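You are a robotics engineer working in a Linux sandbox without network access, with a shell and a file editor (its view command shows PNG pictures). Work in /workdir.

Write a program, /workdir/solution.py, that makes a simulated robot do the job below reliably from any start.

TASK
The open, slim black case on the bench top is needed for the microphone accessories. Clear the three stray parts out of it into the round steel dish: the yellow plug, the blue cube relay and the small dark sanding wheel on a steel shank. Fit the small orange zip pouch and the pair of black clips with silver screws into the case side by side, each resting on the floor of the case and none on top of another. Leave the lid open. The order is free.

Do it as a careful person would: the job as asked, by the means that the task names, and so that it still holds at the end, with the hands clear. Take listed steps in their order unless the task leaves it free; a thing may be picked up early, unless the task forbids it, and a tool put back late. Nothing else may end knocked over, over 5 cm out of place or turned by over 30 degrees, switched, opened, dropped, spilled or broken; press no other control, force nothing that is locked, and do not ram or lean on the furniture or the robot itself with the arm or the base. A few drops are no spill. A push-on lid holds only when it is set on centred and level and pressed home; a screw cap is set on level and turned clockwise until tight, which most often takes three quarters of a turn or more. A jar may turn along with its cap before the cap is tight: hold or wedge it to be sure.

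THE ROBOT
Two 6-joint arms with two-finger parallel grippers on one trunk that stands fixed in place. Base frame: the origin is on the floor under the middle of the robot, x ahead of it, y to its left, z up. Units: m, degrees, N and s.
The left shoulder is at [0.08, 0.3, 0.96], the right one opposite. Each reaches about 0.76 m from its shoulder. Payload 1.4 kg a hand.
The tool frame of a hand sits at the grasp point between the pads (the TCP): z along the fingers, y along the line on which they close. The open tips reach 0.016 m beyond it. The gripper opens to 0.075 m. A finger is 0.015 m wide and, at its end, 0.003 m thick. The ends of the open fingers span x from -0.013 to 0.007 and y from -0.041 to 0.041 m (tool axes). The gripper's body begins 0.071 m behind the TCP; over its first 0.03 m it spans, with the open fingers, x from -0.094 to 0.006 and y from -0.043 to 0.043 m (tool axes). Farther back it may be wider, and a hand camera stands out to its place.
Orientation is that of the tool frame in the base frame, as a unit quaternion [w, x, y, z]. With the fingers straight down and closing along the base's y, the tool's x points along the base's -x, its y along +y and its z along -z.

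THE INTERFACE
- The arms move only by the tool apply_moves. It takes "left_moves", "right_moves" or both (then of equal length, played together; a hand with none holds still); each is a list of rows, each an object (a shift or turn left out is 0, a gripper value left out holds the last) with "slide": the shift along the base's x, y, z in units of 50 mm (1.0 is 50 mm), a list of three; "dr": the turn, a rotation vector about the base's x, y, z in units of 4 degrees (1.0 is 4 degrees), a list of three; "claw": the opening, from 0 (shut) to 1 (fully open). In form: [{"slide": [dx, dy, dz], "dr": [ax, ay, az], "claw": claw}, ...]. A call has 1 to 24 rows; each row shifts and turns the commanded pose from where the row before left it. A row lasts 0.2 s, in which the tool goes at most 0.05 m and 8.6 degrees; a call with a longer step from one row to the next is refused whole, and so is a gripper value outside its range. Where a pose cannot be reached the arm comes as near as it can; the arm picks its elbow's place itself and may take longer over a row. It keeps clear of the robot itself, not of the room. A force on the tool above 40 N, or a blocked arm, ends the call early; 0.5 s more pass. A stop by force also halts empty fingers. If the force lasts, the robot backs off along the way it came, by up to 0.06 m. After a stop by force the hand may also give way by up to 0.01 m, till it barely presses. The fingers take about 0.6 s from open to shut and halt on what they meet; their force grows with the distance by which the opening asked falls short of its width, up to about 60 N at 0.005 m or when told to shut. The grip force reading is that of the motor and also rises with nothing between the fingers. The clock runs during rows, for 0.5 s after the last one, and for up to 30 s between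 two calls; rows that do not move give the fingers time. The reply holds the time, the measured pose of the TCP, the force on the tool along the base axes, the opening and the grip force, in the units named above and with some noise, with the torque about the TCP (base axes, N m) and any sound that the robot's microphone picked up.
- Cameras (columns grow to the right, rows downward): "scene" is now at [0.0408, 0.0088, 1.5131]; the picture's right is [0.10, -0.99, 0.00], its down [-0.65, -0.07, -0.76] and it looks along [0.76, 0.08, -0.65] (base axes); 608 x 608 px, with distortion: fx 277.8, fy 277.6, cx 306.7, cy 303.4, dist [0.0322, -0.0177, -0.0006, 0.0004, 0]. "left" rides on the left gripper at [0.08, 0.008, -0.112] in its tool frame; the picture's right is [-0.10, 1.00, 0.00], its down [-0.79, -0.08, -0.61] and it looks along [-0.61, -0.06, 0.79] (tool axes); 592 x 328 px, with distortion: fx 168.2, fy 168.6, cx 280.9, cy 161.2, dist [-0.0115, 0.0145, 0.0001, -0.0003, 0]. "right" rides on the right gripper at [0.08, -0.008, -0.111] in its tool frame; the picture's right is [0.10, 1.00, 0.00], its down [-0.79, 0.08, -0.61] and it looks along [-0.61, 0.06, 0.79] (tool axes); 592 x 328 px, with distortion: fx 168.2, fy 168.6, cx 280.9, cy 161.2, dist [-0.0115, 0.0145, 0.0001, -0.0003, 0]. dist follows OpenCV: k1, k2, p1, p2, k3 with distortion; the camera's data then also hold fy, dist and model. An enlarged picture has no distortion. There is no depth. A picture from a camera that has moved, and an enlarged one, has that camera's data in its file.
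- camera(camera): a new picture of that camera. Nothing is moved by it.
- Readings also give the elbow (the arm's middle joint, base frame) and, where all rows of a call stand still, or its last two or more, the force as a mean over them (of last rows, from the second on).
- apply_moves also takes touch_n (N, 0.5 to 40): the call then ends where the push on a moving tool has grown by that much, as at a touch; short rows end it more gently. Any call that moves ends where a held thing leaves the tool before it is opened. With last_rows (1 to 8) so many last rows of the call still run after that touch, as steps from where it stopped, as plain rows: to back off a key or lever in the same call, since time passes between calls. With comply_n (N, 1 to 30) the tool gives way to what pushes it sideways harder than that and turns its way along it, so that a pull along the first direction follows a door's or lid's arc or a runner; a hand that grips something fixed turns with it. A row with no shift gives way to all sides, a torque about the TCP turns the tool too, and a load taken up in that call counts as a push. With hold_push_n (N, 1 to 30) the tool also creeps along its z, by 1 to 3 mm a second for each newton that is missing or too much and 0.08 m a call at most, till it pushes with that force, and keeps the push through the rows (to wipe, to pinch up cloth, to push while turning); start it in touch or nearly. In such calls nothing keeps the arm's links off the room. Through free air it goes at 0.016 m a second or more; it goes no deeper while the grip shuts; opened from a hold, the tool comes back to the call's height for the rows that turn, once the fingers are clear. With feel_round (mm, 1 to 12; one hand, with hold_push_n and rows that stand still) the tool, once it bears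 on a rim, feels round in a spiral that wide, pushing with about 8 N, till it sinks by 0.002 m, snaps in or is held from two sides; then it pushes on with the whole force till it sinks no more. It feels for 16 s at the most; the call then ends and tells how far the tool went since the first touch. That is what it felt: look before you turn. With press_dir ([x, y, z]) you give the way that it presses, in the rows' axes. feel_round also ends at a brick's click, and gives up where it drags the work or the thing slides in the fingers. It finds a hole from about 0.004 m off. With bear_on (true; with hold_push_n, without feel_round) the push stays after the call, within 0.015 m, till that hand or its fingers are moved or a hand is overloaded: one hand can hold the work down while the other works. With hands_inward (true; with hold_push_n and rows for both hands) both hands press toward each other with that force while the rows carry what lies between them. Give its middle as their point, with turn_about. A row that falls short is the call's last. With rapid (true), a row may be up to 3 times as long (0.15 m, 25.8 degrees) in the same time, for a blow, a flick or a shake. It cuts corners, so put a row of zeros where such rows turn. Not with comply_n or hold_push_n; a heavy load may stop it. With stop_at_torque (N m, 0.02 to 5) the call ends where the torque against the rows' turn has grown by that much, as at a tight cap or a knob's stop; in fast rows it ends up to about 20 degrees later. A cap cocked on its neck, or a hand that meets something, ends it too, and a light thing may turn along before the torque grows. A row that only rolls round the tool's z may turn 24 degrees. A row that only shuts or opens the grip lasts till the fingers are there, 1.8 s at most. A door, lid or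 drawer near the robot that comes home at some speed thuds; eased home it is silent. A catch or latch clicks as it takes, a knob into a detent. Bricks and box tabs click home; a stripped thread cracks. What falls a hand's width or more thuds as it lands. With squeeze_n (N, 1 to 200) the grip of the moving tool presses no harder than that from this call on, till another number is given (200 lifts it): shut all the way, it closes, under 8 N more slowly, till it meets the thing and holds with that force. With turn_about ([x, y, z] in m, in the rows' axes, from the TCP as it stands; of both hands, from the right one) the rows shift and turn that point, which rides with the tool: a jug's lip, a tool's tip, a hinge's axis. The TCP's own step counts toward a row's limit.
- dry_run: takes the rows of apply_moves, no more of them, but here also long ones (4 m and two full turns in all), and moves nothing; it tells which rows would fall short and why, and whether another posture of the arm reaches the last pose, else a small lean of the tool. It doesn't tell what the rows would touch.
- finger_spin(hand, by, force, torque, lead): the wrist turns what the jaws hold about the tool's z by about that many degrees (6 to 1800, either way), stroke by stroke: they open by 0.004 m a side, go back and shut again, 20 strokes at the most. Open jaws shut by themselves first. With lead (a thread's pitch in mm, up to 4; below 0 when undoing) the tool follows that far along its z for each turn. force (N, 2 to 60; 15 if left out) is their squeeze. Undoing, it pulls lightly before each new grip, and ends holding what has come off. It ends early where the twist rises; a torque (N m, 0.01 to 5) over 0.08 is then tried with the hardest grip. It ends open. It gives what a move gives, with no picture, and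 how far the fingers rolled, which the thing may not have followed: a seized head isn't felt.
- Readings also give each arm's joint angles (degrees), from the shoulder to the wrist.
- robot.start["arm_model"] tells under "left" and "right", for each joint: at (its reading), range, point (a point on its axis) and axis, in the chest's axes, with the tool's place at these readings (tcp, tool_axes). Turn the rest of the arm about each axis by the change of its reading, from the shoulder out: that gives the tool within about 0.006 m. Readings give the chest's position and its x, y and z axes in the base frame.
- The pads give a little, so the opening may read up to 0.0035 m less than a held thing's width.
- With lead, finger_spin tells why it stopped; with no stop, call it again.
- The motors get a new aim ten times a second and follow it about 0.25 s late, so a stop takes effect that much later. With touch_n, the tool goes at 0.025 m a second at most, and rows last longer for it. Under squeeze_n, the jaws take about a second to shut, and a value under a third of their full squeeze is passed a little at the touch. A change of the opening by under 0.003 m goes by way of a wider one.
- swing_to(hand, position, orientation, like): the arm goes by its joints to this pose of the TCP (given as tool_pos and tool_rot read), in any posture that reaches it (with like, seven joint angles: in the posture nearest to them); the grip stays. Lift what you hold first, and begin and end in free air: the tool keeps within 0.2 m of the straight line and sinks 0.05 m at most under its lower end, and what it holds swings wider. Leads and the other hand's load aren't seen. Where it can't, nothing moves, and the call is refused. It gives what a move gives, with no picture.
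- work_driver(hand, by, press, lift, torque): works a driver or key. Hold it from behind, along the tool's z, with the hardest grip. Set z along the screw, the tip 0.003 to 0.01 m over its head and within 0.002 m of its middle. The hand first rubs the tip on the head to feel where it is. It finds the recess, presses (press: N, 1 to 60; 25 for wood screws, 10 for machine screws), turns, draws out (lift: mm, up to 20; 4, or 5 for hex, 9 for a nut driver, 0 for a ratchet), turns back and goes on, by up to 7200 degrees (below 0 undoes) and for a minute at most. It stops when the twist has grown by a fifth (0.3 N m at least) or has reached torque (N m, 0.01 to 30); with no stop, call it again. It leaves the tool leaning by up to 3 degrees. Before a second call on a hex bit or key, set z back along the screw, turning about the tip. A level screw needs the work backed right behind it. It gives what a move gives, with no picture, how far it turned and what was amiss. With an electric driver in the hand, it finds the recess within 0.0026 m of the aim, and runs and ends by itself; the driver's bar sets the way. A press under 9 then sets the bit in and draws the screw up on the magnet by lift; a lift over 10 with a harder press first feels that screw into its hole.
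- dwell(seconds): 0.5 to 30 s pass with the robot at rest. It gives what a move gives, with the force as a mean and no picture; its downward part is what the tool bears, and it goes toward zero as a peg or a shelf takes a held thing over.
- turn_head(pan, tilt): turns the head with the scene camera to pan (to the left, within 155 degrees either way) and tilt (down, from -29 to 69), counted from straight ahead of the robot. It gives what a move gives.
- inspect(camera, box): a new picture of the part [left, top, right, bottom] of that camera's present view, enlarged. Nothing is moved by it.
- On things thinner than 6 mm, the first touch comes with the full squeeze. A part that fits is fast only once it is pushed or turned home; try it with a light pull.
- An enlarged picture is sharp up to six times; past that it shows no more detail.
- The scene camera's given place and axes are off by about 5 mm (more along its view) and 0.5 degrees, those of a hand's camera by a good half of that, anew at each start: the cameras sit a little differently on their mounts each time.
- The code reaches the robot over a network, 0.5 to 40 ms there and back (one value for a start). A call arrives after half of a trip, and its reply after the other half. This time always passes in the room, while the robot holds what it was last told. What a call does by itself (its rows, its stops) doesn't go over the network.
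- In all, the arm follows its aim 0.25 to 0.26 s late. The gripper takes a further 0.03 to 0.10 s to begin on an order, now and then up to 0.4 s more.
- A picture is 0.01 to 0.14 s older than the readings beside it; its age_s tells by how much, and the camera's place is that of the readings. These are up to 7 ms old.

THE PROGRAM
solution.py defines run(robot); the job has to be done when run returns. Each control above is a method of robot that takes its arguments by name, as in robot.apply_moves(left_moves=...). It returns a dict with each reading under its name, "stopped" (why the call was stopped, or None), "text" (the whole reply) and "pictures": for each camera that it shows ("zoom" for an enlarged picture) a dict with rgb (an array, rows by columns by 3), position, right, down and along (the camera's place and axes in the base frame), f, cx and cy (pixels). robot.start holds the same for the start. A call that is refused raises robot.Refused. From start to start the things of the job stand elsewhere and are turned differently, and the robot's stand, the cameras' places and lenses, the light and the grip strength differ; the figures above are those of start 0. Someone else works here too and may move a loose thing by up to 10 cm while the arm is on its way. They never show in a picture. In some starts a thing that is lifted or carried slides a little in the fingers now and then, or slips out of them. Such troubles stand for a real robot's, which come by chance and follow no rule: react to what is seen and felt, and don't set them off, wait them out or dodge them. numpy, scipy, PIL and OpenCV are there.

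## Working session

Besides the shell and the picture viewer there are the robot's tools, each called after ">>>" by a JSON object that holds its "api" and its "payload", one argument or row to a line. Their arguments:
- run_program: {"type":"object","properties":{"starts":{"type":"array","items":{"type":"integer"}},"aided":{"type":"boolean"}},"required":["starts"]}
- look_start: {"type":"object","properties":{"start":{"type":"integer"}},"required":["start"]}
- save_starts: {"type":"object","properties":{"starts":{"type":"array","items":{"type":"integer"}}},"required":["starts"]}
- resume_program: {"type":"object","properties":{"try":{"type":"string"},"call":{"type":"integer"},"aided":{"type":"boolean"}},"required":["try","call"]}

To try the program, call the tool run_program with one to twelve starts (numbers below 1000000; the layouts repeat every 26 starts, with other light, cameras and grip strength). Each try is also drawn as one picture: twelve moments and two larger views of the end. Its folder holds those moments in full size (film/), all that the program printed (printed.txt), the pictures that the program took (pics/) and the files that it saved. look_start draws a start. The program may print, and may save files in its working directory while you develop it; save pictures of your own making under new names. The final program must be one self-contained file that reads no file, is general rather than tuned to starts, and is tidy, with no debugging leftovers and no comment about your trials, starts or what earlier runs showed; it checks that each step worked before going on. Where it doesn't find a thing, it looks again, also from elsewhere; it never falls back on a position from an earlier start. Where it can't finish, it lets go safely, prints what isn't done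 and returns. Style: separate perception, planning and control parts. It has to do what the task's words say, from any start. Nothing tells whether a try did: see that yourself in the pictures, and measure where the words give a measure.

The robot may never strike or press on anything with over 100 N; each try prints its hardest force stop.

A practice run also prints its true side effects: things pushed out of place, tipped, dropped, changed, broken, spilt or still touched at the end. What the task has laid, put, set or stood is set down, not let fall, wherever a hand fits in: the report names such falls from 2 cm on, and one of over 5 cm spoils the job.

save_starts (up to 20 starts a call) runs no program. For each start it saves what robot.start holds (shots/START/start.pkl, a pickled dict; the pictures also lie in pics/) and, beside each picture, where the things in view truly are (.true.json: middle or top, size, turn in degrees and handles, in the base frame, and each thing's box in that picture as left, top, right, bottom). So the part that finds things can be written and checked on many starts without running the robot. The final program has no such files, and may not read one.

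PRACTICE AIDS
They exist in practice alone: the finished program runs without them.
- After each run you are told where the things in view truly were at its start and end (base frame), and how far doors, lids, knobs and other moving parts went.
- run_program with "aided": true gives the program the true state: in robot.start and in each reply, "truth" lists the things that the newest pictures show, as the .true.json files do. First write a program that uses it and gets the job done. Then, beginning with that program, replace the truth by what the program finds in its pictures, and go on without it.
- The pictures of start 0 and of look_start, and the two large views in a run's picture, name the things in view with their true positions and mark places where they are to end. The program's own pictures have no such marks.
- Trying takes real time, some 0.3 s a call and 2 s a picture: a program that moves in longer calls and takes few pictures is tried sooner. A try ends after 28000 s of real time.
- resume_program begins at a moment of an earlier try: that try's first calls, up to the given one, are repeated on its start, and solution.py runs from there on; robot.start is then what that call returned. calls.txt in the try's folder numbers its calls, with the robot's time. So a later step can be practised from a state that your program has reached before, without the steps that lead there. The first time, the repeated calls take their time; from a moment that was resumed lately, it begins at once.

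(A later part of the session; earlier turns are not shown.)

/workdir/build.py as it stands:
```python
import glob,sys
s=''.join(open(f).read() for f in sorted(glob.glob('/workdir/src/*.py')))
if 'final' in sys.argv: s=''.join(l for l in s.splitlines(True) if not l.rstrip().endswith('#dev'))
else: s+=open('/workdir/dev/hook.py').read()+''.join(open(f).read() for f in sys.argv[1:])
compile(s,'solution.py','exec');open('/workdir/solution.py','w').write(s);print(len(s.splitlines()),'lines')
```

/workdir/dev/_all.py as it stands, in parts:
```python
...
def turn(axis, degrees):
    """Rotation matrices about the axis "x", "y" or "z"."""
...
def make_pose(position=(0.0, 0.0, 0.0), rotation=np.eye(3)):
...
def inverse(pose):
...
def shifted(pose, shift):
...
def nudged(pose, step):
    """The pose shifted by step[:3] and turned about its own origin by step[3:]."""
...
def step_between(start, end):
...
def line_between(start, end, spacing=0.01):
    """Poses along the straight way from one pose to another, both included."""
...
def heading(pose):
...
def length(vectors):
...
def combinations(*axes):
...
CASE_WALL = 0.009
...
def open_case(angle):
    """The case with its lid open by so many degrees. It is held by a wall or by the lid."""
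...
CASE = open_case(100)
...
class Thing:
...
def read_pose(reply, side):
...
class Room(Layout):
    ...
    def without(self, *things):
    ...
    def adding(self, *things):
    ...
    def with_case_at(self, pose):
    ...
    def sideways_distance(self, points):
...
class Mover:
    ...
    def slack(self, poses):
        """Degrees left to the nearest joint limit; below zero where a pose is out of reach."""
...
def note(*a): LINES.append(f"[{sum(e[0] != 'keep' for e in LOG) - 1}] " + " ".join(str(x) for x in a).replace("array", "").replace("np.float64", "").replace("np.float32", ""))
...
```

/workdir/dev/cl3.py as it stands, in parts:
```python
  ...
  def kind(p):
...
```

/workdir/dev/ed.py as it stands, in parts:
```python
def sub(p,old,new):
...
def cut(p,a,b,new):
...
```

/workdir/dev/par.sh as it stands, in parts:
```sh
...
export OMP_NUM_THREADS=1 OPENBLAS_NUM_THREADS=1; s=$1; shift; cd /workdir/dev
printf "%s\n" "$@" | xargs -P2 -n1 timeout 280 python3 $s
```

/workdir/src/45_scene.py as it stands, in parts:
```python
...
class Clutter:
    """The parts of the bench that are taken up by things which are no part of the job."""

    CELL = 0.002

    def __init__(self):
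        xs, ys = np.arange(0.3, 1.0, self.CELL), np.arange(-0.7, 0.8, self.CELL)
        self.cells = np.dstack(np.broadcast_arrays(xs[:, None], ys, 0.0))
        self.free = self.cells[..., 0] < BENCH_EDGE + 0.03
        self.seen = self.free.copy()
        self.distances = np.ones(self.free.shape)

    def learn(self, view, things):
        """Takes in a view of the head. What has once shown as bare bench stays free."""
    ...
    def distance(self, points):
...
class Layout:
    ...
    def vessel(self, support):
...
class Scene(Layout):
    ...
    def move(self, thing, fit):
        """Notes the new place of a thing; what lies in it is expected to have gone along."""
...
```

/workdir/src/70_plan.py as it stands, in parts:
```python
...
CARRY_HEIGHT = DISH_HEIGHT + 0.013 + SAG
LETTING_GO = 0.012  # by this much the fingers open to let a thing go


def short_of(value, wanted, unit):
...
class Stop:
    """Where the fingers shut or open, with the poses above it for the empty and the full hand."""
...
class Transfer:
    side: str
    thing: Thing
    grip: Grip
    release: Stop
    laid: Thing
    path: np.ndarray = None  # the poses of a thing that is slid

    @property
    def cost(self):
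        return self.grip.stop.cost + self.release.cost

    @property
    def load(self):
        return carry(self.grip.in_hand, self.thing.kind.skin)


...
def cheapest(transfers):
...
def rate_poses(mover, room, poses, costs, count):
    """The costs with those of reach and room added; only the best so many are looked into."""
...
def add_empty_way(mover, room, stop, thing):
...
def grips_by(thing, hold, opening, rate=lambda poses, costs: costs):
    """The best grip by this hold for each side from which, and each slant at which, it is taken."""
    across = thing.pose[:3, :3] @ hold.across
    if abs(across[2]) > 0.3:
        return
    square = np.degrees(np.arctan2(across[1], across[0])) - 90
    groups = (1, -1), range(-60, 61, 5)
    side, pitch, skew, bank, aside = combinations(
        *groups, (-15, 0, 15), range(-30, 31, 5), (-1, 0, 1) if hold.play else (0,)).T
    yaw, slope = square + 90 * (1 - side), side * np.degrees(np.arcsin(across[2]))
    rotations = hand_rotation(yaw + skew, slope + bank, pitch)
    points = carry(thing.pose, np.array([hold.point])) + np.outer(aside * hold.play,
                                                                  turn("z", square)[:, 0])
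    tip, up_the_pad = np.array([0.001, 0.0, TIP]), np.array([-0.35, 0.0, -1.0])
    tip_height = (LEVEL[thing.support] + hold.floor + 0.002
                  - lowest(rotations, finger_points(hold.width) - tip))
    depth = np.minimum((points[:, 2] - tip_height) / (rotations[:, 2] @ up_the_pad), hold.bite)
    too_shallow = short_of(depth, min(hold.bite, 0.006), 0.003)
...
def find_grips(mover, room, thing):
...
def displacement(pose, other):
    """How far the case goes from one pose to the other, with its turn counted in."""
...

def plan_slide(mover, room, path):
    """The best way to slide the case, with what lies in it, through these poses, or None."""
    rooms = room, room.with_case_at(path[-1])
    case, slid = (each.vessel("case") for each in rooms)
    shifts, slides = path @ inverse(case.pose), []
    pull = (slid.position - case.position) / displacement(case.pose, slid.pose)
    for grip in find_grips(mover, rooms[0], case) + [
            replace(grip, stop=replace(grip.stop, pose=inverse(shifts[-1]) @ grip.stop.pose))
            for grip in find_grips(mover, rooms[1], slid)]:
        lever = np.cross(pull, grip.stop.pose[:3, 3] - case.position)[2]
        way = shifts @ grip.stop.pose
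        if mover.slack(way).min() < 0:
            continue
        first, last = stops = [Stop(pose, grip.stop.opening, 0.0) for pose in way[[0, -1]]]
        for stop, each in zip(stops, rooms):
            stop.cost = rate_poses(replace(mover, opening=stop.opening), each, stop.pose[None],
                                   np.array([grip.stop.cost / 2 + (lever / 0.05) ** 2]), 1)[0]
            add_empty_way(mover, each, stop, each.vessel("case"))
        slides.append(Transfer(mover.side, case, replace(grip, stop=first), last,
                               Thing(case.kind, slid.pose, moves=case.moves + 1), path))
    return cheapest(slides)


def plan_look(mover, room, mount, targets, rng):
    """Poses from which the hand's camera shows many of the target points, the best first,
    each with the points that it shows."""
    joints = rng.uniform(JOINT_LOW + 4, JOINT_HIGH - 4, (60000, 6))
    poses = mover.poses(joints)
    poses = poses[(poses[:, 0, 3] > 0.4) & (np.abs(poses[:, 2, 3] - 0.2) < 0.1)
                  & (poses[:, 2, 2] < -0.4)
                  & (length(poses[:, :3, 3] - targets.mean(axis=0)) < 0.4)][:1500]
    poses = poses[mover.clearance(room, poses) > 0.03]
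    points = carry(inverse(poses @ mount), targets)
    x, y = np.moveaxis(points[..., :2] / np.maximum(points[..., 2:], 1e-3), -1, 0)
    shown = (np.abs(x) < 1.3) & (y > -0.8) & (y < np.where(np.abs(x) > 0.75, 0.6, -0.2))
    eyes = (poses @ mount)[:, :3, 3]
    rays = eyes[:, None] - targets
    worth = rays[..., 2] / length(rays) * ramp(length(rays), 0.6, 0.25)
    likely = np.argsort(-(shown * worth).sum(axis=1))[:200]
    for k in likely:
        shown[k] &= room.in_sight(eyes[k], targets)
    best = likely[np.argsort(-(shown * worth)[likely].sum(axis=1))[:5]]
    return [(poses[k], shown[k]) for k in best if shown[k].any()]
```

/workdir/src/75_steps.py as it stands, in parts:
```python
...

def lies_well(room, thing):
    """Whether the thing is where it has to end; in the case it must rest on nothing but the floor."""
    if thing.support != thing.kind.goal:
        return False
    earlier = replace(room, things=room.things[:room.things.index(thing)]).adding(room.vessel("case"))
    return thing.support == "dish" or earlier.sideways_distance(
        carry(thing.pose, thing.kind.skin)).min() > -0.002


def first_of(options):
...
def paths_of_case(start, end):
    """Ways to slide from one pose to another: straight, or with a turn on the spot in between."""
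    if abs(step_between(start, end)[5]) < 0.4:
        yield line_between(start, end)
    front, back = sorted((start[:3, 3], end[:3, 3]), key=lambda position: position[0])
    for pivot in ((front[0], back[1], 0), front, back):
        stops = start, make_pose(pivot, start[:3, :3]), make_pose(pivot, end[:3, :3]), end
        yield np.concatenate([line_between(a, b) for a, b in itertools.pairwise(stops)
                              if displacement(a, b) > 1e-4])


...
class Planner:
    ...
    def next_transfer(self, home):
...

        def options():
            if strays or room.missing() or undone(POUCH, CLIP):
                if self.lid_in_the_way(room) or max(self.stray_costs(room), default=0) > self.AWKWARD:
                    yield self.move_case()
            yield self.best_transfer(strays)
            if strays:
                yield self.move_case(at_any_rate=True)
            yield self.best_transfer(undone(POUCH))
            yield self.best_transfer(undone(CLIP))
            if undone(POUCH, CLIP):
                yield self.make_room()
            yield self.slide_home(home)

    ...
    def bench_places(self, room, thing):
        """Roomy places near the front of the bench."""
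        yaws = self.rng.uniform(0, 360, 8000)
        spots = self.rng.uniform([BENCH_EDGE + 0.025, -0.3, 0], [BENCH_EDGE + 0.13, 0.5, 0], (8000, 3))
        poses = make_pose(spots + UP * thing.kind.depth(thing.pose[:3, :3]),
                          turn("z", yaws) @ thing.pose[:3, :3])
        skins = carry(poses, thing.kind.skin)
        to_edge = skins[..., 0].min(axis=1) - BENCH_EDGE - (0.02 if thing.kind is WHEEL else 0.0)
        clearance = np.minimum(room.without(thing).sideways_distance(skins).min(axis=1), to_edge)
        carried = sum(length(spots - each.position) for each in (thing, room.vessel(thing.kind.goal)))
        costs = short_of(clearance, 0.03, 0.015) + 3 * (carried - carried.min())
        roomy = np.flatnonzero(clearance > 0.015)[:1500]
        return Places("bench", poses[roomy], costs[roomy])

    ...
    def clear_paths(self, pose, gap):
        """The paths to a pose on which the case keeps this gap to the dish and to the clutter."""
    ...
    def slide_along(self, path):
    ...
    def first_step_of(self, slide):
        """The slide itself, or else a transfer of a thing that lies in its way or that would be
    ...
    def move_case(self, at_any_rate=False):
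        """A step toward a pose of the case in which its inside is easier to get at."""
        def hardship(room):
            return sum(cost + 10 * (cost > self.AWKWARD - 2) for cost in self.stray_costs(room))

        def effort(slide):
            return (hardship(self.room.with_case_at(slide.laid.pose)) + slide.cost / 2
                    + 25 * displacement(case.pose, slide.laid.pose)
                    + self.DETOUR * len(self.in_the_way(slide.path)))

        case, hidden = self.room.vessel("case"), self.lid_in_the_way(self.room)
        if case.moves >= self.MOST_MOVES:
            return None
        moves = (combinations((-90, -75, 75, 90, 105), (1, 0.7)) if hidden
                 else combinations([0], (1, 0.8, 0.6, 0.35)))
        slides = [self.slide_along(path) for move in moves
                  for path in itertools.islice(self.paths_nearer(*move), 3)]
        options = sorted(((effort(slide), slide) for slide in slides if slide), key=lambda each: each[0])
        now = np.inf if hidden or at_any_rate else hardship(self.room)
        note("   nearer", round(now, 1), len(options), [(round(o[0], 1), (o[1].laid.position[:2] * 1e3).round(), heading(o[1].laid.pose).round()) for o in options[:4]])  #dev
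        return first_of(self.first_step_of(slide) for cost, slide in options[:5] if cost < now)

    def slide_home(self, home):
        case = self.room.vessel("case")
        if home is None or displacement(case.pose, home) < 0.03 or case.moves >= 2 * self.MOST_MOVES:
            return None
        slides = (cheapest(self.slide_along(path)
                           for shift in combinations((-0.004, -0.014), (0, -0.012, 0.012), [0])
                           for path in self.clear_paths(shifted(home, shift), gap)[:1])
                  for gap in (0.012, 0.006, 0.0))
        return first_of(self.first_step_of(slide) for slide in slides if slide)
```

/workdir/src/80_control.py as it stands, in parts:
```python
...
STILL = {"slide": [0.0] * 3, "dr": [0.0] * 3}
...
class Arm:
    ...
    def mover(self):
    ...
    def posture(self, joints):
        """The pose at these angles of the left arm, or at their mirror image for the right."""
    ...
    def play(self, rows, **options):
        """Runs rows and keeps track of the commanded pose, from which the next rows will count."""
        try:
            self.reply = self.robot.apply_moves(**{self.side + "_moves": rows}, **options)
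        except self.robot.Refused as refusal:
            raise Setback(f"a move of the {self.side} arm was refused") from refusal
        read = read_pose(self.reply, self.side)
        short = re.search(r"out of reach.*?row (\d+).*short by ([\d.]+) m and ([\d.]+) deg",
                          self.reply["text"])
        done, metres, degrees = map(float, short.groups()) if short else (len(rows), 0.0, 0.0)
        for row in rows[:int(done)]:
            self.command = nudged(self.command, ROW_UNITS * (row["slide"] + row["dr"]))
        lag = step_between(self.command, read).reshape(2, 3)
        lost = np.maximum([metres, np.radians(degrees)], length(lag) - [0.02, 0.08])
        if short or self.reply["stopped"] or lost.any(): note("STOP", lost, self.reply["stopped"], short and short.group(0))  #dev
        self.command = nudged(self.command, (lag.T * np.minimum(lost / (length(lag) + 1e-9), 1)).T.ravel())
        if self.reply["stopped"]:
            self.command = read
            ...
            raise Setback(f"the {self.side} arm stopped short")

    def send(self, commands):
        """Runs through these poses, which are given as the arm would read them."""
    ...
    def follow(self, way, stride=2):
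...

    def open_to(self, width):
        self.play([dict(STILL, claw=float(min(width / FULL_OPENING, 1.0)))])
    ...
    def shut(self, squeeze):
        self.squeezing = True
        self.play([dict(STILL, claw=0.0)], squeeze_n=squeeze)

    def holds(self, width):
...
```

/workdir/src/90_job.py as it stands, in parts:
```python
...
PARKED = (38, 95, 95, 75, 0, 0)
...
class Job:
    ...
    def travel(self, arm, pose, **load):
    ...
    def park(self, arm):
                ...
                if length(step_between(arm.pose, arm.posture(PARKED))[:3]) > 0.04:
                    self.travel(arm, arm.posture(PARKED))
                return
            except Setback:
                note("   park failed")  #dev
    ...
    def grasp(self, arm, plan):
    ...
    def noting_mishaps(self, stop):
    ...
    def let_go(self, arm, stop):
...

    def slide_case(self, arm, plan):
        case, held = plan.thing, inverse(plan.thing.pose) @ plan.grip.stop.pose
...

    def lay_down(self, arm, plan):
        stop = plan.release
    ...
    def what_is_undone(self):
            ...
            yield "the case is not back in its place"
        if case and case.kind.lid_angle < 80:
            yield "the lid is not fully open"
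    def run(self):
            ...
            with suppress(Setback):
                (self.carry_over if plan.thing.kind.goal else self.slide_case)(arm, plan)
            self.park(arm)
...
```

View /workdir/v/a.png

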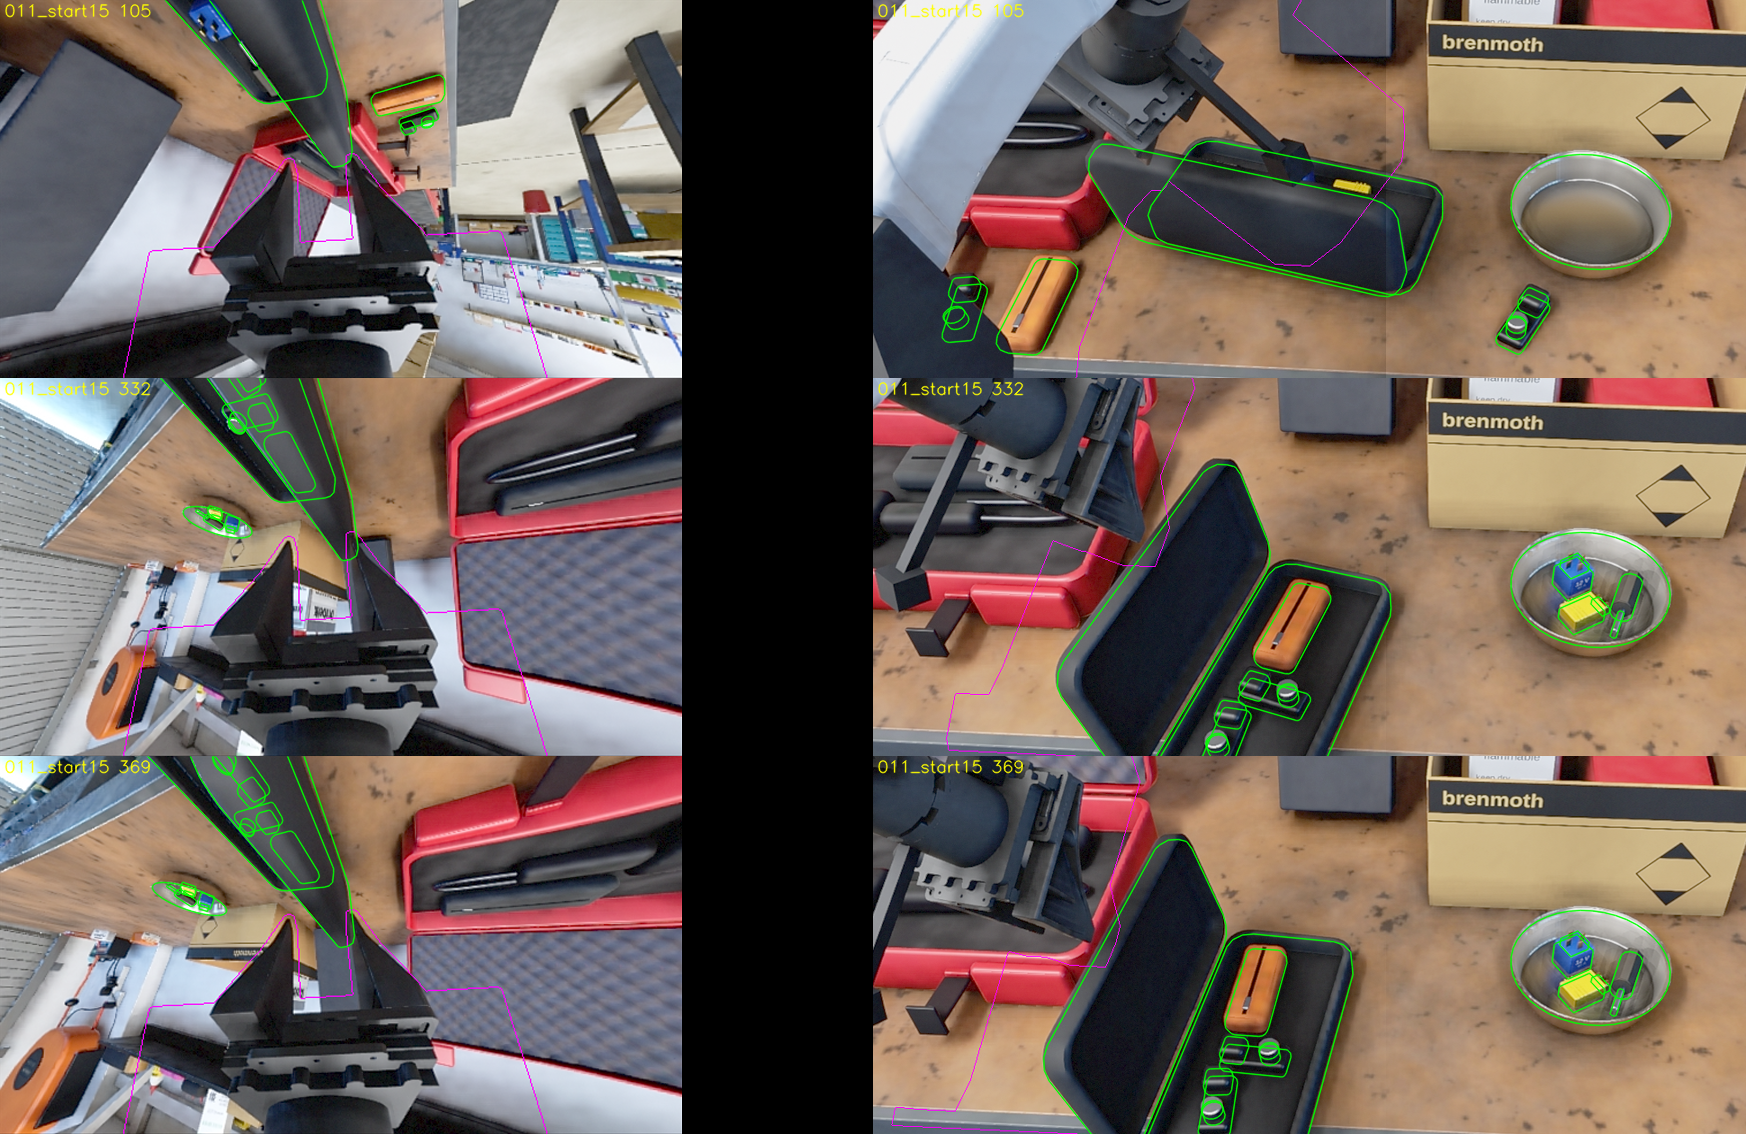

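```bash
cd /workdir/dev && cat > e.py <<'E'
from ed import *
sub('80_control.py','''        lost = np.maximum([metres, np.radians(degrees)], length(lag) - [0.02, 0.08])
        if short or self.reply["stopped"] or lost.any(): note("STOP", lost, self.reply["stopped"], short and short.group(0))  #dev
        self.command = nudged(self.command, (lag.T * np.minimum(lost / (length(lag) + 1e-9), 1)).T.ravel())
''','''        lost = np.minimum([metres, np.radians(degrees)] / (length(lag) + 1e-9), 1.0)
        if short or self.reply["stopped"] or (length(lag) > [0.02, 0.08]).any(): note("STOP", length(lag) * [1e3, 57], self.reply["stopped"], short and short.group(0)[-60:])  #dev
        self.command = nudged(self.command, (lost[:, None] * lag).ravel())
''')
sub('80_control.py','''    def send(self, commands):''','''    def check_command(self):
        """At rest in free air, the arm has to be near its command; if not, the count has gone astray."""
        read = read_pose(self.reply, self.side)
        if (length(step_between(self.command, read).reshape(2, 3)) > [0.009, np.radians(2.0)]).any():
            note("RESYNC", step_between(self.command, read) * np.repeat([1e3, 57], 3))  #dev
            self.command = read

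    def send(self, commands):''')
sub('80_control.py','''    def open_to(self, width):''','''    def drag(self, way):
        """Follows a way slowly, overshoots by as much as the load holds the arm back, and eases off."""
        self.follow(np.concatenate([line_between(*pair, 0.006)[1:]
                                    for pair in itertools.pairwise(way)]), stride=1)
        aim, lead = self.command, np.zeros(3)
        for _ in range(3):
            miss = (way[-1] - self.pose)[:3, 3] * [1, 1, 0]
            if length(miss) < 0.004:
                break
            lead = np.clip(lead + 0.8 * miss, -0.025, 0.025)
            self.send(line_between(self.command, shifted(aim, lead), 0.004))
        self.send([shifted(aim, (self.pose - way[-1])[:3, 3] * [1, 1, 0])])

    def open_to(self, width):''')
sub('80_control.py','''        self.play([dict(STILL, claw=0.0)], squeeze_n=squeeze)
''','''        for _ in range(2):
            with suppress(Setback):
                return self.play([dict(STILL, claw=0.0)], squeeze_n=squeeze)
''')
sub('90_job.py','''                    self.travel(arm, arm.posture(PARKED))
''','''                    self.travel(arm, arm.posture(PARKED))
                    arm.check_command()
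''')
cut('90_job.py','    def slide_case','    def lay_down','''    def drag_case(self, arm, plan):
        """Slides the case, or swings its lid."""
        case = plan.thing
        self.grasp(arm, plan)
        if self.home_of_case is None:
            self.home_of_case = case.pose
        with suppress(Setback), self.noting_mishaps(plan.grip.stop):
            arm.drag(plan.way)
        slid = arm.pose @ inverse(plan.release.pose) @ plan.laid.pose
        self.scene.move(case, replace(plan.laid, pose=make_pose(slid[:3, 3] * [1, 1, 0],
                                                                turn("z", heading(slid)))))
        self.let_go(arm, plan.release)

''')
sub('90_job.py','else self.slide_case)','else self.drag_case)')
sub('70_plan.py','''    path: np.ndarray = None  # the poses of a thing that is slid
''','''    way: np.ndarray = None   # if the thing is dragged: the poses of the tool
    path: np.ndarray = None  # and those of the thing
''')
sub('70_plan.py','''    if abs(across[2]) > 0.3:
        return
''','''    if abs(across[2]) > 0.55:
        return
''')
sub('70_plan.py','''        *groups, (-15, 0, 15), range(-30, 31, 5), (-1, 0, 1) if hold.play else (0,)).T
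''','''        *groups, (-15, 0, 15) if thing.kind.goal else (0,), range(-30, 31, 5),
        (-1, 0, 1) if hold.play else (0,)).T
''')
cut('70_plan.py','def plan_slide','def plan_look','''def plan_drag(mover, rooms, shifts, path, by_the_lid):
    """The best way to take hold of the case and follow these shifts, which make the second room
    of the first, or None."""
    case, slid = (room.vessel("case") for room in rooms)
    pull = (slid.position - case.position) / (displacement(case.pose, slid.pose) + 1e-9)
    drags = []
    for grip in find_grips(mover, rooms[0], case) + [
            replace(grip, stop=replace(grip.stop, pose=inverse(shifts[-1]) @ grip.stop.pose))
            for grip in find_grips(mover, rooms[1], slid)]:
        lever = np.cross(pull, grip.stop.pose[:3, 3] - case.position)[2]
        way = shifts @ grip.stop.pose
        if mover.slack(way).min() < 0 or (by_the_lid and grip.hold.width == CASE_WALL):
            continue
        first, last = stops = [Stop(pose, grip.stop.opening, 0.0) for pose in way[[0, -1]]]
        for stop, room in zip(stops, rooms):
            stop.cost = rate_poses(replace(mover, opening=stop.opening), room, stop.pose[None],
                                   np.array([grip.stop.cost / 2 + (lever / 0.05) ** 2]), 1)[0]
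            add_empty_way(mover, room, stop, room.vessel("case"))
        drags.append(Transfer(mover.side, case, replace(grip, stop=first), last,
                              Thing(slid.kind, slid.pose, moves=case.moves + 1), way, path))
    return cheapest(drags)


def plan_slide(mover, room, path):
    """The best way to slide the case, with what lies in it, through these poses, or None."""
    return plan_drag(mover, (room, room.with_case_at(path[-1])), path @ inverse(path[0]), path,
                     by_the_lid=abs(step_between(path[0], path[-1])[5]) > SLIGHT_TURN)


def plan_opening(mover, room):
    """The best way to swing the lid fully open, or None."""
    case = room.vessel("case")
    lids = case.pose @ [open_case(angle).lid for angle in range(case.kind.lid_angle, CASE.lid_angle)]
    return plan_drag(mover, (room, room.without(case).adding(replace(case, kind=CASE))),
                     lids @ inverse(lids[0]), case.pose[None], by_the_lid=True)


''')
sub('70_plan.py','''LETTING_GO = 0.012  # by this much the fingers open to let a thing go
''','''LETTING_GO = 0.012            # by this much the fingers open to let a thing go
SLIGHT_TURN = np.radians(20)  # beyond this, only the lid gives hold enough to turn the case
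''')
sub('75_steps.py','[5]) < 0.4:','[5]) < SLIGHT_TURN:')
sub('75_steps.py','''        def options():
''','''        def options():
            yield self.open_lid()
''')
sub('75_steps.py','''    def slide_home(self, home):''','''    def open_lid(self):
        case = self.room.vessel("case")
        if case.kind.lid_angle >= LID_OPEN or case.moves >= 3 * self.MOST_MOVES:
            return None
        return cheapest(plan_opening(mover, self.room) for mover in self.movers)

    def slide_home(self, home):''')
cut('75_steps.py','    def slide_home',None,'''    def slide_home(self, home):
        def slides(gap):
            for x, y, angle in combinations((-0.004, -0.014), (0, -0.012, 0.012), (0, -12, 12)):
                pose = nudged(home, (x, y, 0, 0, 0, np.radians(angle)))
                paths = self.clear_paths(pose, gap) if displacement(pose, home) < 0.6 * away else []
                slide = paths and self.slide_along(paths[0])
                if slide:
                    slide.release.cost += displacement(pose, home) / 0.01
                    yield slide

        case = self.room.vessel("case")
        away = 0.0 if home is None else displacement(case.pose, home)
        if away < 0.03 or case.moves >= 2 * self.MOST_MOVES:
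            return None
        best = (cheapest(slides(gap)) for gap in (0.012, 0.006, 0.0))
        return first_of(self.first_step_of(slide) for slide in best if slide)


''')
sub('75_steps.py','(-90, -75, 75, 90, 105)','(-90, -75, -60, 75, 90, 105)')
sub('75_steps.py','''def lies_well(room''','''LID_OPEN = 85  # a lid that stands at less has been knocked


def lies_well(room''')
sub('90_job.py','lid_angle < 80','lid_angle < LID_OPEN')
sub('75_steps.py','''        clearance = np.minimum(room.without(thing).sideways_distance(skins).min(axis=1), to_edge)
''','''        clearance = np.min([room.without(thing).sideways_distance(skins).min(axis=1), to_edge,
                            room.clutter.distance(skins).min(axis=1) - Clutter.OVERHANG], axis=0)
''')
sub('45_scene.py','''    CELL = 0.002
''','''    CELL = 0.002
    OVERHANG = 0.018  # so far they may stand out over bench that shows as bare
''')
E
python3 e.py; sed -i 's/timeout 280/timeout 560/' par.sh; ./par.sh plan1.py 15 5
```

```text
15 110s UNDONE [] [0.64 0.18] 79 | pouch>bench(527,-8) l 2.7+9.4 [b-10 t27 w40|b1 t26] |  clip>b r7 |  clip>b l6 | case>bench(558,158) l 6.2+7.6 [b-20 t32 w26|b-20 t32] h4 |  plug>d r5 | relay>b l7 | relay>d r2 | wheel>b l7 | wheel>d r3 | pouch>c l1 |  clip>c l2 |  clip>c l5 | case>bench(638,178) l 7.8+6.8 [b-20 t32 w26|b-20 t32] h79 ['[-1]    nearer inf 5 [((23.5), ([558., 158.]), (4.0)), ((23.9), ([583., 138.]), (4.0)), ((24.3), ([562., 138.]), (19.0)), ((24.3), ([583., 158.]), (4.0))]']
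5 180s UNDONE [] [0.67 0.09] 92 | pouch>b l5 |  clip>b l7 |  clip>b l8 | case>bench(561,114) l 2.8+2.8 [b15 t42 w26|b15 t42] h167 | wheel>dish(556,-182) l 1.7+6.9 [b0 t45 w22|b-5 t51] | relay>dish(571,-140) l 2.7+6.4 [b5 t45 w28|b7 t51] |  plug>b l9 |  plug>d r1 | pouch>c l1 |  clip>c l1 |  clip>c l2 | case>bench(665,94) l 3.7+4.1 [b15 t38 w26|b15 t38] h92 ['[-1]    nearer inf 25 [((18.6), ([561., 114.]), (167.0)), ((18.8), ([556., 114.]), (-178.0)), ((18.9), ([561.,  94.]), (167.0)), ((18.9), ([556.,  94.]), (-178.0))]']
```

```bash
cd /workdir && python3 build.py
```

```text
2317 lines
```

>>> {"api": "run_program", "payload": {
  "starts": [31,36,41,35,50]
}}

```text
start 31: the program ran to its end; ended at 723 s after 359 calls; force stops 0; side effects: none; picture: runs/012_start31/film.png
truly, at the start (base frame, m): steel parts dish middle [0.57, -0.178, 0.861], turned -36.0 degrees; power connector middle [0.697, 0.04, 0.861], turned 93.0 degrees; zip pouch middle [0.501, 0.241, 0.851], turned -28.0 degrees; microphone clip middle [0.528, 0.017, 0.853], turned -165.0 degrees; microphone clip middle [0.513, 0.113, 0.853], turned 168.0 degrees; borescope case right catch middle [0.553, 0.438, 0.873], turned to -0.0 degrees (shut 0.0, open 85.0); microphone case lid middle [0.579, 0.079, 0.929], turned to 100.0 degrees (shut 0.0, open 100.0); borescope case left catch middle [0.553, 0.582, 0.873], turned to -0.0 degrees (shut 0.0, open 85.0); microphone case middle [0.669, 0.083, 0.855], turned 92.0 degrees; parts box middle [0.59, -0.17, 0.615], turned -92.0 degrees; borescope case middle [0.718, 0.51, 0.867], turned -90.0 degrees; tool case middle [0.589, -0.555, 0.655], turned -88.0 degrees; zip pouch middle [0.6, -0.355, 0.54], turned -90.0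 degrees; borescope middle [0.708, 0.512, 0.868], turned -87.0 degrees; tool case middle [0.589, -0.555, 0.615], turned -89.0 degrees; zip pouch middle [0.79, 0.48, 0.866], turned -88.0 degrees
truly, at the end (base frame, m): flap wheel middle [0.587, -0.211, 0.864], turned -163.0 degrees; steel parts dish middle [0.57, -0.178, 0.861], turned -36.0 degrees; relay middle [0.558, -0.161, 0.867], turned 142.0 degrees; power connector middle [0.603, -0.181, 0.861], turned 178.0 degrees; zip pouch middle [0.674, 0.015, 0.865], turned -89.0 degrees; microphone case top [0.656, 0.08, 0.854], turned 92.0 degrees; microphone clip middle [0.654, 0.093, 0.867], turned 8.0 degrees; microphone clip middle [0.643, 0.136, 0.867], turned 9.0 degrees; borescope case right catch middle [0.553, 0.438, 0.873], turned to -0.0 degrees (shut 0.0, open 85.0); borescope case left catch middle [0.553, 0.582, 0.873], turned to -0.0 degrees (shut 0.0, open 85.0); borescope middle [0.708, 0.512, 0.868], turned -87.0 degrees
truly, parts that move: borescope case right catch turns from 0 (shut) to 85 (open) degrees: -0 at the start, -0 to -0 on the way, -0 at the end; microphone case lid turns from 0 (shut) to 100 (open) degrees: 100 at the start, 98.8 to 100 on the way, 99.9 at the end; borescope case left catch turns from 0 (shut) to 85 (open) degrees: -0 at the start, -0 to -0 on the way, -0 at the end; borescope case lid turns from 0 (shut) to 108 (open) degrees: 108 at the start, 108 to 108 on the way, 108 at the end
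The job is done.

start 36: the program ran to its end; ended at 851 s after 350 calls; force stops 0; side effects: none; picture: runs/012_start36/film.png
truly, at the start (base frame, m): steel parts dish middle [0.616, -0.104, 0.861], turned 104.0 degrees; power connector middle [0.667, 0.165, 0.861], turned 99.0 degrees; zip pouch middle [0.487, 0.33, 0.851], turned -112.0 degrees; microphone clip middle [0.489, 0.097, 0.853], turned 162.0 degrees; microphone clip middle [0.481, 0.175, 0.853], turned -74.0 degrees; microphone case lid middle [0.546, 0.194, 0.929], turned to 100.0 degrees (shut 0.0, open 100.0); borescope case right catch middle [0.553, 0.488, 0.873], turned to -0.0 degrees (shut 0.0, open 85.0); microphone case middle [0.635, 0.206, 0.855], turned 98.0 degrees; tool case middle [0.589, -0.505, 0.655], turned -88.0 degrees; borescope case left catch middle [0.553, 0.632, 0.873], turned to -0.0 degrees (shut 0.0, open 85.0); parts box middle [0.59, -0.12, 0.615], turned -92.0 degrees; tool case middle [0.589, -0.505, 0.615], turned -89.0 degrees; zip pouch middle [0.6, -0.305, 0.54], turned -90.0 degrees; borescope case middle [0.718, 0.56, 0.867], turned -90.0 degrees; tool case middle [0.589, -0.505, 0.575], turned -90.0 degrees; borescope middle [0.708, 0.562, 0.868], turned -87.0 degrees
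truly, at the end (base frame, m): steel parts dish middle [0.616, -0.104, 0.861], turned 104.0 degrees; relay middle [0.584, -0.124, 0.867], turned 32.0 degrees; zip pouch middle [0.676, 0.14, 0.874], turned 105.0 degrees; microphone clip middle [0.499, 0.042, 0.853], turned 86.0 degrees; microphone clip middle [0.5, 0.391, 0.853], turned 64.0 degrees; borescope case right catch middle [0.553, 0.488, 0.873], turned to -0.0 degrees (shut 0.0, open 85.0); borescope case left catch middle [0.553, 0.632, 0.873], turned to -0.0 degrees (shut 0.0, open 85.0); microphone case lid middle [0.562, 0.193, 0.929], turned to 100.0 degrees (shut 0.0, open 100.0)
truly, parts that move: microphone case lid turns from 0 (shut) to 100 (open) degrees: 100 at the start, 100 to 100 on the way, 100 at the end; borescope case right catch turns from 0 (shut) to 85 (open) degrees: -0 at the start, -0 to -0 on the way, -0 at the end; borescope case left catch turns from 0 (shut) to 85 (open) degrees: -0 at the start, -0 to -0 on the way, -0 at the end; borescope case lid turns from 0 (shut) to 108 (open) degrees: 108 at the start, 108 to 108 on the way, 108 at the end
Not done: the yellow plug was not found; the sanding wheel was not found; the black clip does not lie on the floor of the case; the black clip does not lie on the floor of the case.

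start 41: the program ran to its end; ended at 790 s after 425 calls; force stops 0; side effects: none; picture: runs/012_start41/film.png
truly, at the start (base frame, m): flap wheel middle [0.679, 0.244, 0.865], turned 80.0 degrees; steel parts dish middle [0.637, -0.103, 0.861], turned 14.0 degrees; relay middle [0.667, 0.178, 0.867], turned 80.0 degrees; power connector middle [0.658, 0.123, 0.861], turned 80.0 degrees; zip pouch middle [0.505, 0.302, 0.851], turned -104.0 degrees; microphone case top [0.641, 0.172, 0.854], turned 79.0 degrees; microphone clip middle [0.496, 0.08, 0.853], turned -156.0 degrees; microphone clip middle [0.481, 0.188, 0.853], turned 131.0 degrees; microphone case lid middle [0.552, 0.189, 0.929], turned to 100.0 degrees (shut 0.0, open 100.0); borescope case right catch middle [0.553, 0.488, 0.873], turned to -0.0 degrees (shut 0.0, open 85.0); microphone case middle [0.641, 0.172, 0.855], turned 79.0 degrees; tool case middle [0.589, -0.505, 0.655], turned -88.0 degrees; borescope case left catch middle [0.553, 0.632, 0.873], turned to -0.0 degrees (shut 0.0, open 85.0); parts box middle [0.59, -0.12, 0.615], turned -92.0 degrees; tool case middle [0.589, -0.505, 0.615], turned -89.0 degrees; zip pouch middle [0.6, -0.305, 0.54], turned -90.0 degrees
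truly, at the end (base frame, m): flap wheel middle [0.637, -0.135, 0.864], turned 3.0 degrees; steel parts dish middle [0.637, -0.103, 0.861], turned 14.0 degrees; relay middle [0.601, -0.11, 0.867], turned 16.0 degrees; power connector middle [0.64, -0.074, 0.861], turned 13.0 degrees; zip pouch middle [0.643, 0.205, 0.865], turned -90.0 degrees; microphone case top [0.626, 0.177, 0.854], turned 65.0 degrees; microphone clip middle [0.571, 0.111, 0.867], turned -112.0 degrees; microphone clip middle [0.62, 0.109, 0.867], turned -110.0 degrees; borescope case right catch middle [0.553, 0.488, 0.873], turned to -0.0 degrees (shut 0.0, open 85.0); borescope case left catch middle [0.553, 0.632, 0.873], turned to -0.0 degrees (shut 0.0, open 85.0); microphone case lid middle [0.545, 0.216, 0.929], turned to 100.0 degrees (shut 0.0, open 100.0); tool case middle [0.589, -0.505, 0.655], turned -88.0 degrees
truly, parts that move: microphone case lid turns from 0 (shut) to 100 (open) degrees: 100 at the start, 98.6 to 100 on the way, 100 at the end; borescope case right catch turns from 0 (shut) to 85 (open) degrees: -0 at the start, -0 to -0 on the way, -0 at the end; borescope case left catch turns from 0 (shut) to 85 (open) degrees: -0 at the start, -0 to -0 on the way, -0 at the end; borescope case lid turns from 0 (shut) to 108 (open) degrees: 108 at the start, 108 to 108 on the way, 108 at the end
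The job is done.

start 35: the program ran to its end; ended at 446 s after 284 calls; force stops 0; side effects: none; picture: runs/012_start35/film.png
truly, at the start (base frame, m): flap wheel middle [0.64, 0.123, 0.865], turned -90.0 degrees; steel parts dish middle [0.596, -0.174, 0.861], turned 147.0 degrees; relay middle [0.64, 0.19, 0.867], turned -90.0 degrees; power connector middle [0.64, 0.245, 0.861], turned -90.0 degrees; zip pouch middle [0.514, 0.298, 0.851], turned -160.0 degrees; microphone case top [0.665, 0.2, 0.854], turned -91.0 degrees; microphone clip middle [0.517, 0.077, 0.853], turned 168.0 degrees; microphone clip middle [0.541, 0.2, 0.853], turned 33.0 degrees; borescope case right catch middle [0.553, 0.488, 0.873], turned to -0.0 degrees (shut 0.0, open 85.0); microphone case middle [0.665, 0.2, 0.855], turned -91.0 degrees; tool case middle [0.589, -0.505, 0.655], turned -88.0 degrees; borescope case left catch middle [0.553, 0.632, 0.873], turned to -0.0 degrees (shut 0.0, open 85.0); parts box middle [0.59, -0.12, 0.615], turned -92.0 degrees; microphone case lid middle [0.755, 0.198, 0.929], turned to 100.0 degrees (shut 0.0, open 100.0); tool case middle [0.589, -0.505, 0.615], turned -89.0 degrees; zip pouch middle [0.6, -0.305, 0.54], turned -90.0 degrees
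truly, at the end (base frame, m): flap wheel middle [0.635, -0.185, 0.864], turned -109.0 degrees; steel parts dish middle [0.596, -0.174, 0.861], turned 147.0 degrees; relay middle [0.611, -0.144, 0.867], turned -137.0 degrees; power connector middle [0.569, -0.163, 0.861], turned -147.0 degrees; zip pouch middle [0.671, 0.19, 0.865], turned 119.0 degrees; microphone case top [0.664, 0.198, 0.854], turned -91.0 degrees; microphone clip middle [0.662, 0.288, 0.867], turned 171.0 degrees; microphone clip middle [0.64, 0.112, 0.867], turned -12.0 degrees; borescope case right catch middle [0.553, 0.488, 0.873], turned to -0.0 degrees (shut 0.0, open 85.0); borescope case left catch middle [0.553, 0.632, 0.873], turned to -0.0 degrees (shut 0.0, open 85.0); tool case middle [0.589, -0.505, 0.655], turned -88.0 degrees
truly, parts that move: borescope case right catch turns from 0 (shut) to 85 (open) degrees: -0 at the start, -0 to -0 on the way, -0 at the end; borescope case left catch turns from 0 (shut) to 85 (open) degrees: -0 at the start, -0 to -0 on the way, -0 at the end; microphone case lid turns from 0 (shut) to 100 (open) degrees: 100 at the start, 100 to 100 on the way, 100 at the end; borescope case lid turns from 0 (shut) to 108 (open) degrees: 108 at the start, 108 to 108 on the way, 108 at the end
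The job is done.

start 50: the program ran to its end; ended at 675 s after 390 calls; force stops 0; side effects: none; picture: runs/012_start50/film.png
truly, at the start (base frame, m): flap wheel middle [0.774, 0.129, 0.865], turned 4.0 degrees; steel parts dish middle [0.609, -0.166, 0.861], turned 132.0 degrees; relay middle [0.707, 0.124, 0.867], turned 4.0 degrees; power connector middle [0.652, 0.12, 0.861], turned 4.0 degrees; zip pouch middle [0.52, 0.25, 0.851], turned -90.0 degrees; microphone case top [0.695, 0.148, 0.854], turned 3.0 degrees; microphone clip middle [0.484, 0.048, 0.853], turned 163.0 degrees; microphone clip middle [0.491, 0.145, 0.853], turned -27.0 degrees; borescope case right catch middle [0.553, 0.438, 0.873], turned to -0.0 degrees (shut 0.0, open 85.0); microphone case lid middle [0.69, 0.238, 0.929], turned to 100.0 degrees (shut 0.0, open 100.0); borescope case left catch middle [0.553, 0.582, 0.873], turned to -0.0 degrees (shut 0.0, open 85.0); microphone case middle [0.695, 0.148, 0.855], turned 3.0 degrees; parts box middle [0.59, -0.17, 0.615], turned -92.0 degrees; borescope case middle [0.718, 0.51, 0.867], turned -90.0 degrees; tool case middle [0.589, -0.555, 0.655], turned -88.0 degrees; zip pouch middle [0.6, -0.355, 0.54], turned -90.0 degrees
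truly, at the end (base frame, m): flap wheel middle [0.586, -0.175, 0.864], turned -64.0 degrees; steel parts dish middle [0.609, -0.166, 0.861], turned 132.0 degrees; relay middle [0.632, -0.189, 0.867], turned -81.0 degrees; power connector middle [0.64, -0.14, 0.861], turned -34.0 degrees; zip pouch middle [0.755, 0.138, 0.865], turned 10.0 degrees; microphone case top [0.689, 0.147, 0.854], turned 3.0 degrees; microphone clip middle [0.687, 0.169, 0.867], turned -164.0 degrees; microphone clip middle [0.616, 0.162, 0.867], turned 8.0 degrees; borescope case right catch middle [0.553, 0.438, 0.873], turned to -0.0 degrees (shut 0.0, open 85.0); borescope case left catch middle [0.553, 0.582, 0.873], turned to -0.0 degrees (shut 0.0, open 85.0)
truly, parts that move: borescope case right catch turns from 0 (shut) to 85 (open) degrees: -0 at the start, -0 to -0 on the way, -0 at the end; microphone case lid turns from 0 (shut) to 100 (open) degrees: 100 at the start, 99.9 to 100 on the way, 100 at the end; borescope case left catch turns from 0 (shut) to 85 (open) degrees: -0 at the start, -0 to -0 on the way, -0 at the end; borescope case lid turns from 0 (shut) to 108 (open) degrees: 108 at the start, 108 to 108 on the way, 108 at the end
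The job is done.
```

```bash
cd /workdir; cat > n.sh <<'E'
#!/bin/bash
# n.sh RUN [pattern]
grep -v "settle\|fix\|opening\|clear\|SCENE MISSING\|nearer" /workdir/runs/$1/notes.txt | grep "${2:-.}" | sed 's/MISSING [a-z]* /?/g' | cut -c1-${3:-200}
E
chmod +x n.sh; ./n.sh 012_start36; for s in 31 41 35 50; do echo == $s; ./n.sh 012_start$s "PLAN\|SETB\|STOP\|RESY\|LOOK\|again\|cpu" 110; done
```

```text
[5] LIFT -2.999999999999999
[7] SCENE case:b(627,209,98)0.53 dish:b(609,-100,0)0.80 pouch:b(479,333,68)0.62 clip:b(482,101,163)0.73 clip:b(474,178,-75)0.65 ?plug ?relay ?wheel
[21] PLAN pouch>bench(524,12) l 9.3+5.3 [b-5 t60 w40|b-1 t60]
[49] SCENE pouch:b(529,12,-4)0.78 ?plug ?relay ?wheel
[49] PLAN  clip>bench(505,392) l 1.1+5.1 [b0 t45 w26|b-2 t43]
[55]    again black clip [((0.0), 6)] 0.0 524
[65]    again black clip [((0.0), 24), ((0.0), 12)] 0.63 60
[65] SETBACK the black clip has moved
[81] SCENE clip:b(527,147,-81)0.63 clip:b(511,72,-167)0.73 ?plug ?relay ?wheel
[81] PLAN  clip>bench(495,-68) l 1.5+11.1 [b0 t45 w26|b-3 t44]
[111] SCENE clip:b(496,-68,96)0.69 ?plug ?relay ?wheel
[111] PLAN pouch>case(655,164) l 2.6+8.1 [b0 t50 w40|b18 t46]
[133] SETBACK the orange pouch does not get down
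[150] SCENE pouch:b(528,17,180)0.81 ?plug ?relay ?wheel
[150] PLAN pouch>bench(530,9) l 2.1+16.5 [b0 t50 w40|b0 t50]
[179] SCENE pouch:b(533,7,-175)0.82 ?plug ?relay ?wheel
[179] PLAN pouch>case(652,163) l 2.9+11.3 [b5 t45 w40|b15 t45]
[198] SETBACK the orange pouch does not get down
[199] STOP [22.2  2.3] None None
[209] SCENE case:b(626,209,98)0.48 pouch:c(654,145,107)0.00 ?plug ?relay ?wheel
[211] LOOK 0.97 [658.9  97.1 199.9]
[213] SCENE pouch:c(658,147,106)0.32 ?plug ?relay ?wheel
[213] PLAN  clip>case(648,254) l 12.0+12.3 [b25 t25 w26|b-23 t27]
[231] SETBACK the black clip does not get down
[240] STOP [20.8  2. ] None None
[241] STOP [22.8  3.4] None None
[245] SCENE case:b(627,207,97)0.51 pouch:c(659,144,105)0.00 clip:b(492,45,87)0.71 ?plug ?relay ?wheel
[247] LOOK 0.77 [619.8  48.1 211.9]
[249] SCENE pouch:c(664,147,109)0.35 relay:c(673,215,7)0.46 ?plug ?wheel
[249] PLAN relay>bench(506,-36) l 11.4+9.7 [b-30 t30 w28|b-19 t20]
[277] SCENE case:b(642,207,97)0.54 pouch:c(679,147,109)0.00 relay:b(508,-41,-39)0.74 ?plug ?wheel
[279] LOOK 0.97 [606.8 162.9 271.6]
[281] SCENE pouch:c(672,141,105)0.42 ?plug ?wheel
[281] PLAN  clip>bench(491,394) l 7.4+9.0 [b20 t22 w26|b-9 t18]
[310] SCENE clip:b(493,396,64)0.46 ?plug ?wheel
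[324] PLAN relay>dish(577,-120) r 0.4+0.7 [b0 t30 w28|b2 t29]
[350] SCENE relay:d(575,-119,-59)0.53 ?plug ?wheel
[350] cpu 465
== 31
[21] PLAN pouch>bench(523,298) l 0.6+4.8 [b0 t35 w40|b2 t36]
[46] PLAN  clip>bench(506,399) l 1.6+5.8 [b0 t45 w26|b-1 t45]
[75] PLAN  clip>bench(492,470) l 1.3+10.2 [b0 t40 w26|b7 t38]
[81]    again orange pouch [((0.22), 11)] 0.24 3
[103] PLAN case>bench(591,117) l 2.7+2.3 [b10 t46 w26|b10 t46]
[124] PLAN relay>dish(556,-151) l 2.5+6.3 [b5 t45 w28|b-1 t52]
[152] PLAN  plug>bench(498,-57) l 2.0+7.7 [b0 t35 w26|b2 t32]
[197] PLAN  plug>dish(601,-166) r 0.4+1.6 [b0 t30 w26|b-0 t27]
[221] PLAN wheel>dish(583,-199) r 5.9+7.8 [b5 t50 w22|b-21 t48]
[252] PLAN pouch>case(656,104) l 0.8+0.3 [b0 t40 w40|b-2 t41]
[279] PLAN  clip>case(577,108) l 0.6+3.0 [b0 t35 w26|b10 t34]
[303] PLAN  clip>case(535,112) l 0.5+6.5 [b-5 t25 w26|b-2 t23]
[331] PLAN case>bench(660,97) l 3.2+3.6 [b10 t51 w26|b10 t51]
[355] LOOK 0.9 [653.6  64.6 253.1]
[359] cpu 262
== 41
[21] PLAN pouch>bench(511,382) l 1.6+6.1 [b-10 t14 w40|b-14 t19]
[65] PLAN  clip>bench(512,-48) r 2.0+4.8 [b0 t50 w26|b3 t51]
[91] PLAN  clip>bench(492,282) l 1.6+5.6 [b0 t45 w26|b4 t41]
[118] PLAN  clip>bench(489,282) l 0.4+11.0 [b-5 t21 w26|b-8 t24]
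[141] PLAN case>bench(587,117) r 4.6+5.1 [b-5 t60 w26|b-5 t60]
[161] PLAN  plug>dish(645,-76) r 2.7+1.0 [b0 t40 w26|b1 t38]
[192] PLAN relay>bench(505,-106) l 1.8+5.0 [b0 t35 w28|b4 t38]
[224] PLAN relay>dish(606,-112) r 0.3+1.2 [b0 t25 w28|b1 t26]
[249] PLAN wheel>bench(524,-127) l 2.6+5.8 [b-5 t45 w22|b1 t45]
[279] PLAN wheel>dish(639,-139) r 0.6+2.1 [b0 t30 w22|b6 t32]
[305] PLAN pouch>case(617,125) l 0.2+6.4 [b0 t20 w40|b9 t22]
[335] PLAN  clip>case(502,111) l 0.5+3.6 [b0 t30 w26|b5 t30]
[367] PLAN  clip>case(535,73) l 0.2+4.3 [b0 t20 w26|b-1 t22]
[396] PLAN case>bench(632,177) l 3.1+5.5 [b-15 t29 w26|b-15 t29]
[421] LOOK 0.88 [611.8  26.  221.3]
[425] cpu 245
== 35
[21] PLAN relay>bench(539,-62) l 0.9+4.1 [b0 t40 w28|b-2 t41]
[66] PLAN relay>dish(611,-150) r 0.4+0.4 [b0 t30 w28|b-0 t30]
[91] PLAN wheel>bench(567,-32) l 4.1+4.6 [b-5 t40 w44|b-0 t40]
[119] PLAN wheel>dish(629,-186) r 0.3+1.1 [b0 t25 w22|b-15 t29]
[149] PLAN  plug>bench(532,-12) l 1.8+4.8 [b0 t35 w44|b-2 t35]
[180] PLAN  plug>dish(569,-165) r 0.3+1.5 [b0 t25 w26|b-0 t26]
[204] PLAN pouch>case(661,188) l 1.1+3.3 [b0 t45 w40|b15 t46]
[226] STOP [21.8  3.5] None None
[231] PLAN  clip>case(655,282) l 0.6+1.1 [b0 t35 w26|b0 t40]
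[258] PLAN  clip>case(653,99) l 0.8+0.9 [b0 t40 w26|b0 t45]
[284] cpu 100
== 50
[21] PLAN pouch>bench(523,-11) l 6.8+10.1 [b-10 t18 w40|b6 t19]
[49] PLAN  clip>bench(514,348) l 0.3+5.8 [b0 t25 w26|b3 t28]
[76] PLAN  clip>bench(502,-85) l 0.4+5.6 [b0 t30 w26|b-5 t33]
[103] PLAN case>bench(557,146) l 3.9+3.8 [b0 t45 w9|b0 t45]
[137] PLAN  plug>dish(641,-148) r 3.9+1.0 [b-5 t50 w26|b7 t45]
[143]    again orange pouch [((0.52), 12)] 0.52 12
[167] PLAN relay>bench(497,41) l 1.6+5.1 [b-5 t21 w28|b0 t22]
[193] PLAN relay>dish(635,-193) r 0.5+1.2 [b0 t35 w28|b3 t33]
[222] PLAN wheel>bench(575,-49) l 1.0+6.5 [b0 t40 w22|b-11 t42]
[250] PLAN wheel>dish(584,-181) r 0.7+1.4 [b0 t35 w22|b8 t34]
[280] PLAN pouch>case(621,140) l 1.2+0.6 [b0 t40 w40|b1 t42]
[310] PLAN  clip>case(553,169) l 0.8+5.7 [b0 t40 w26|b5 t41]
[339] PLAN  clip>case(481,163) l 0.7+1.3 [b0 t35 w26|b3 t31]
[369] PLAN case>bench(695,146) l 2.2+2.6 [b0 t45 w9|b0 t45]
[390] cpu 195
```

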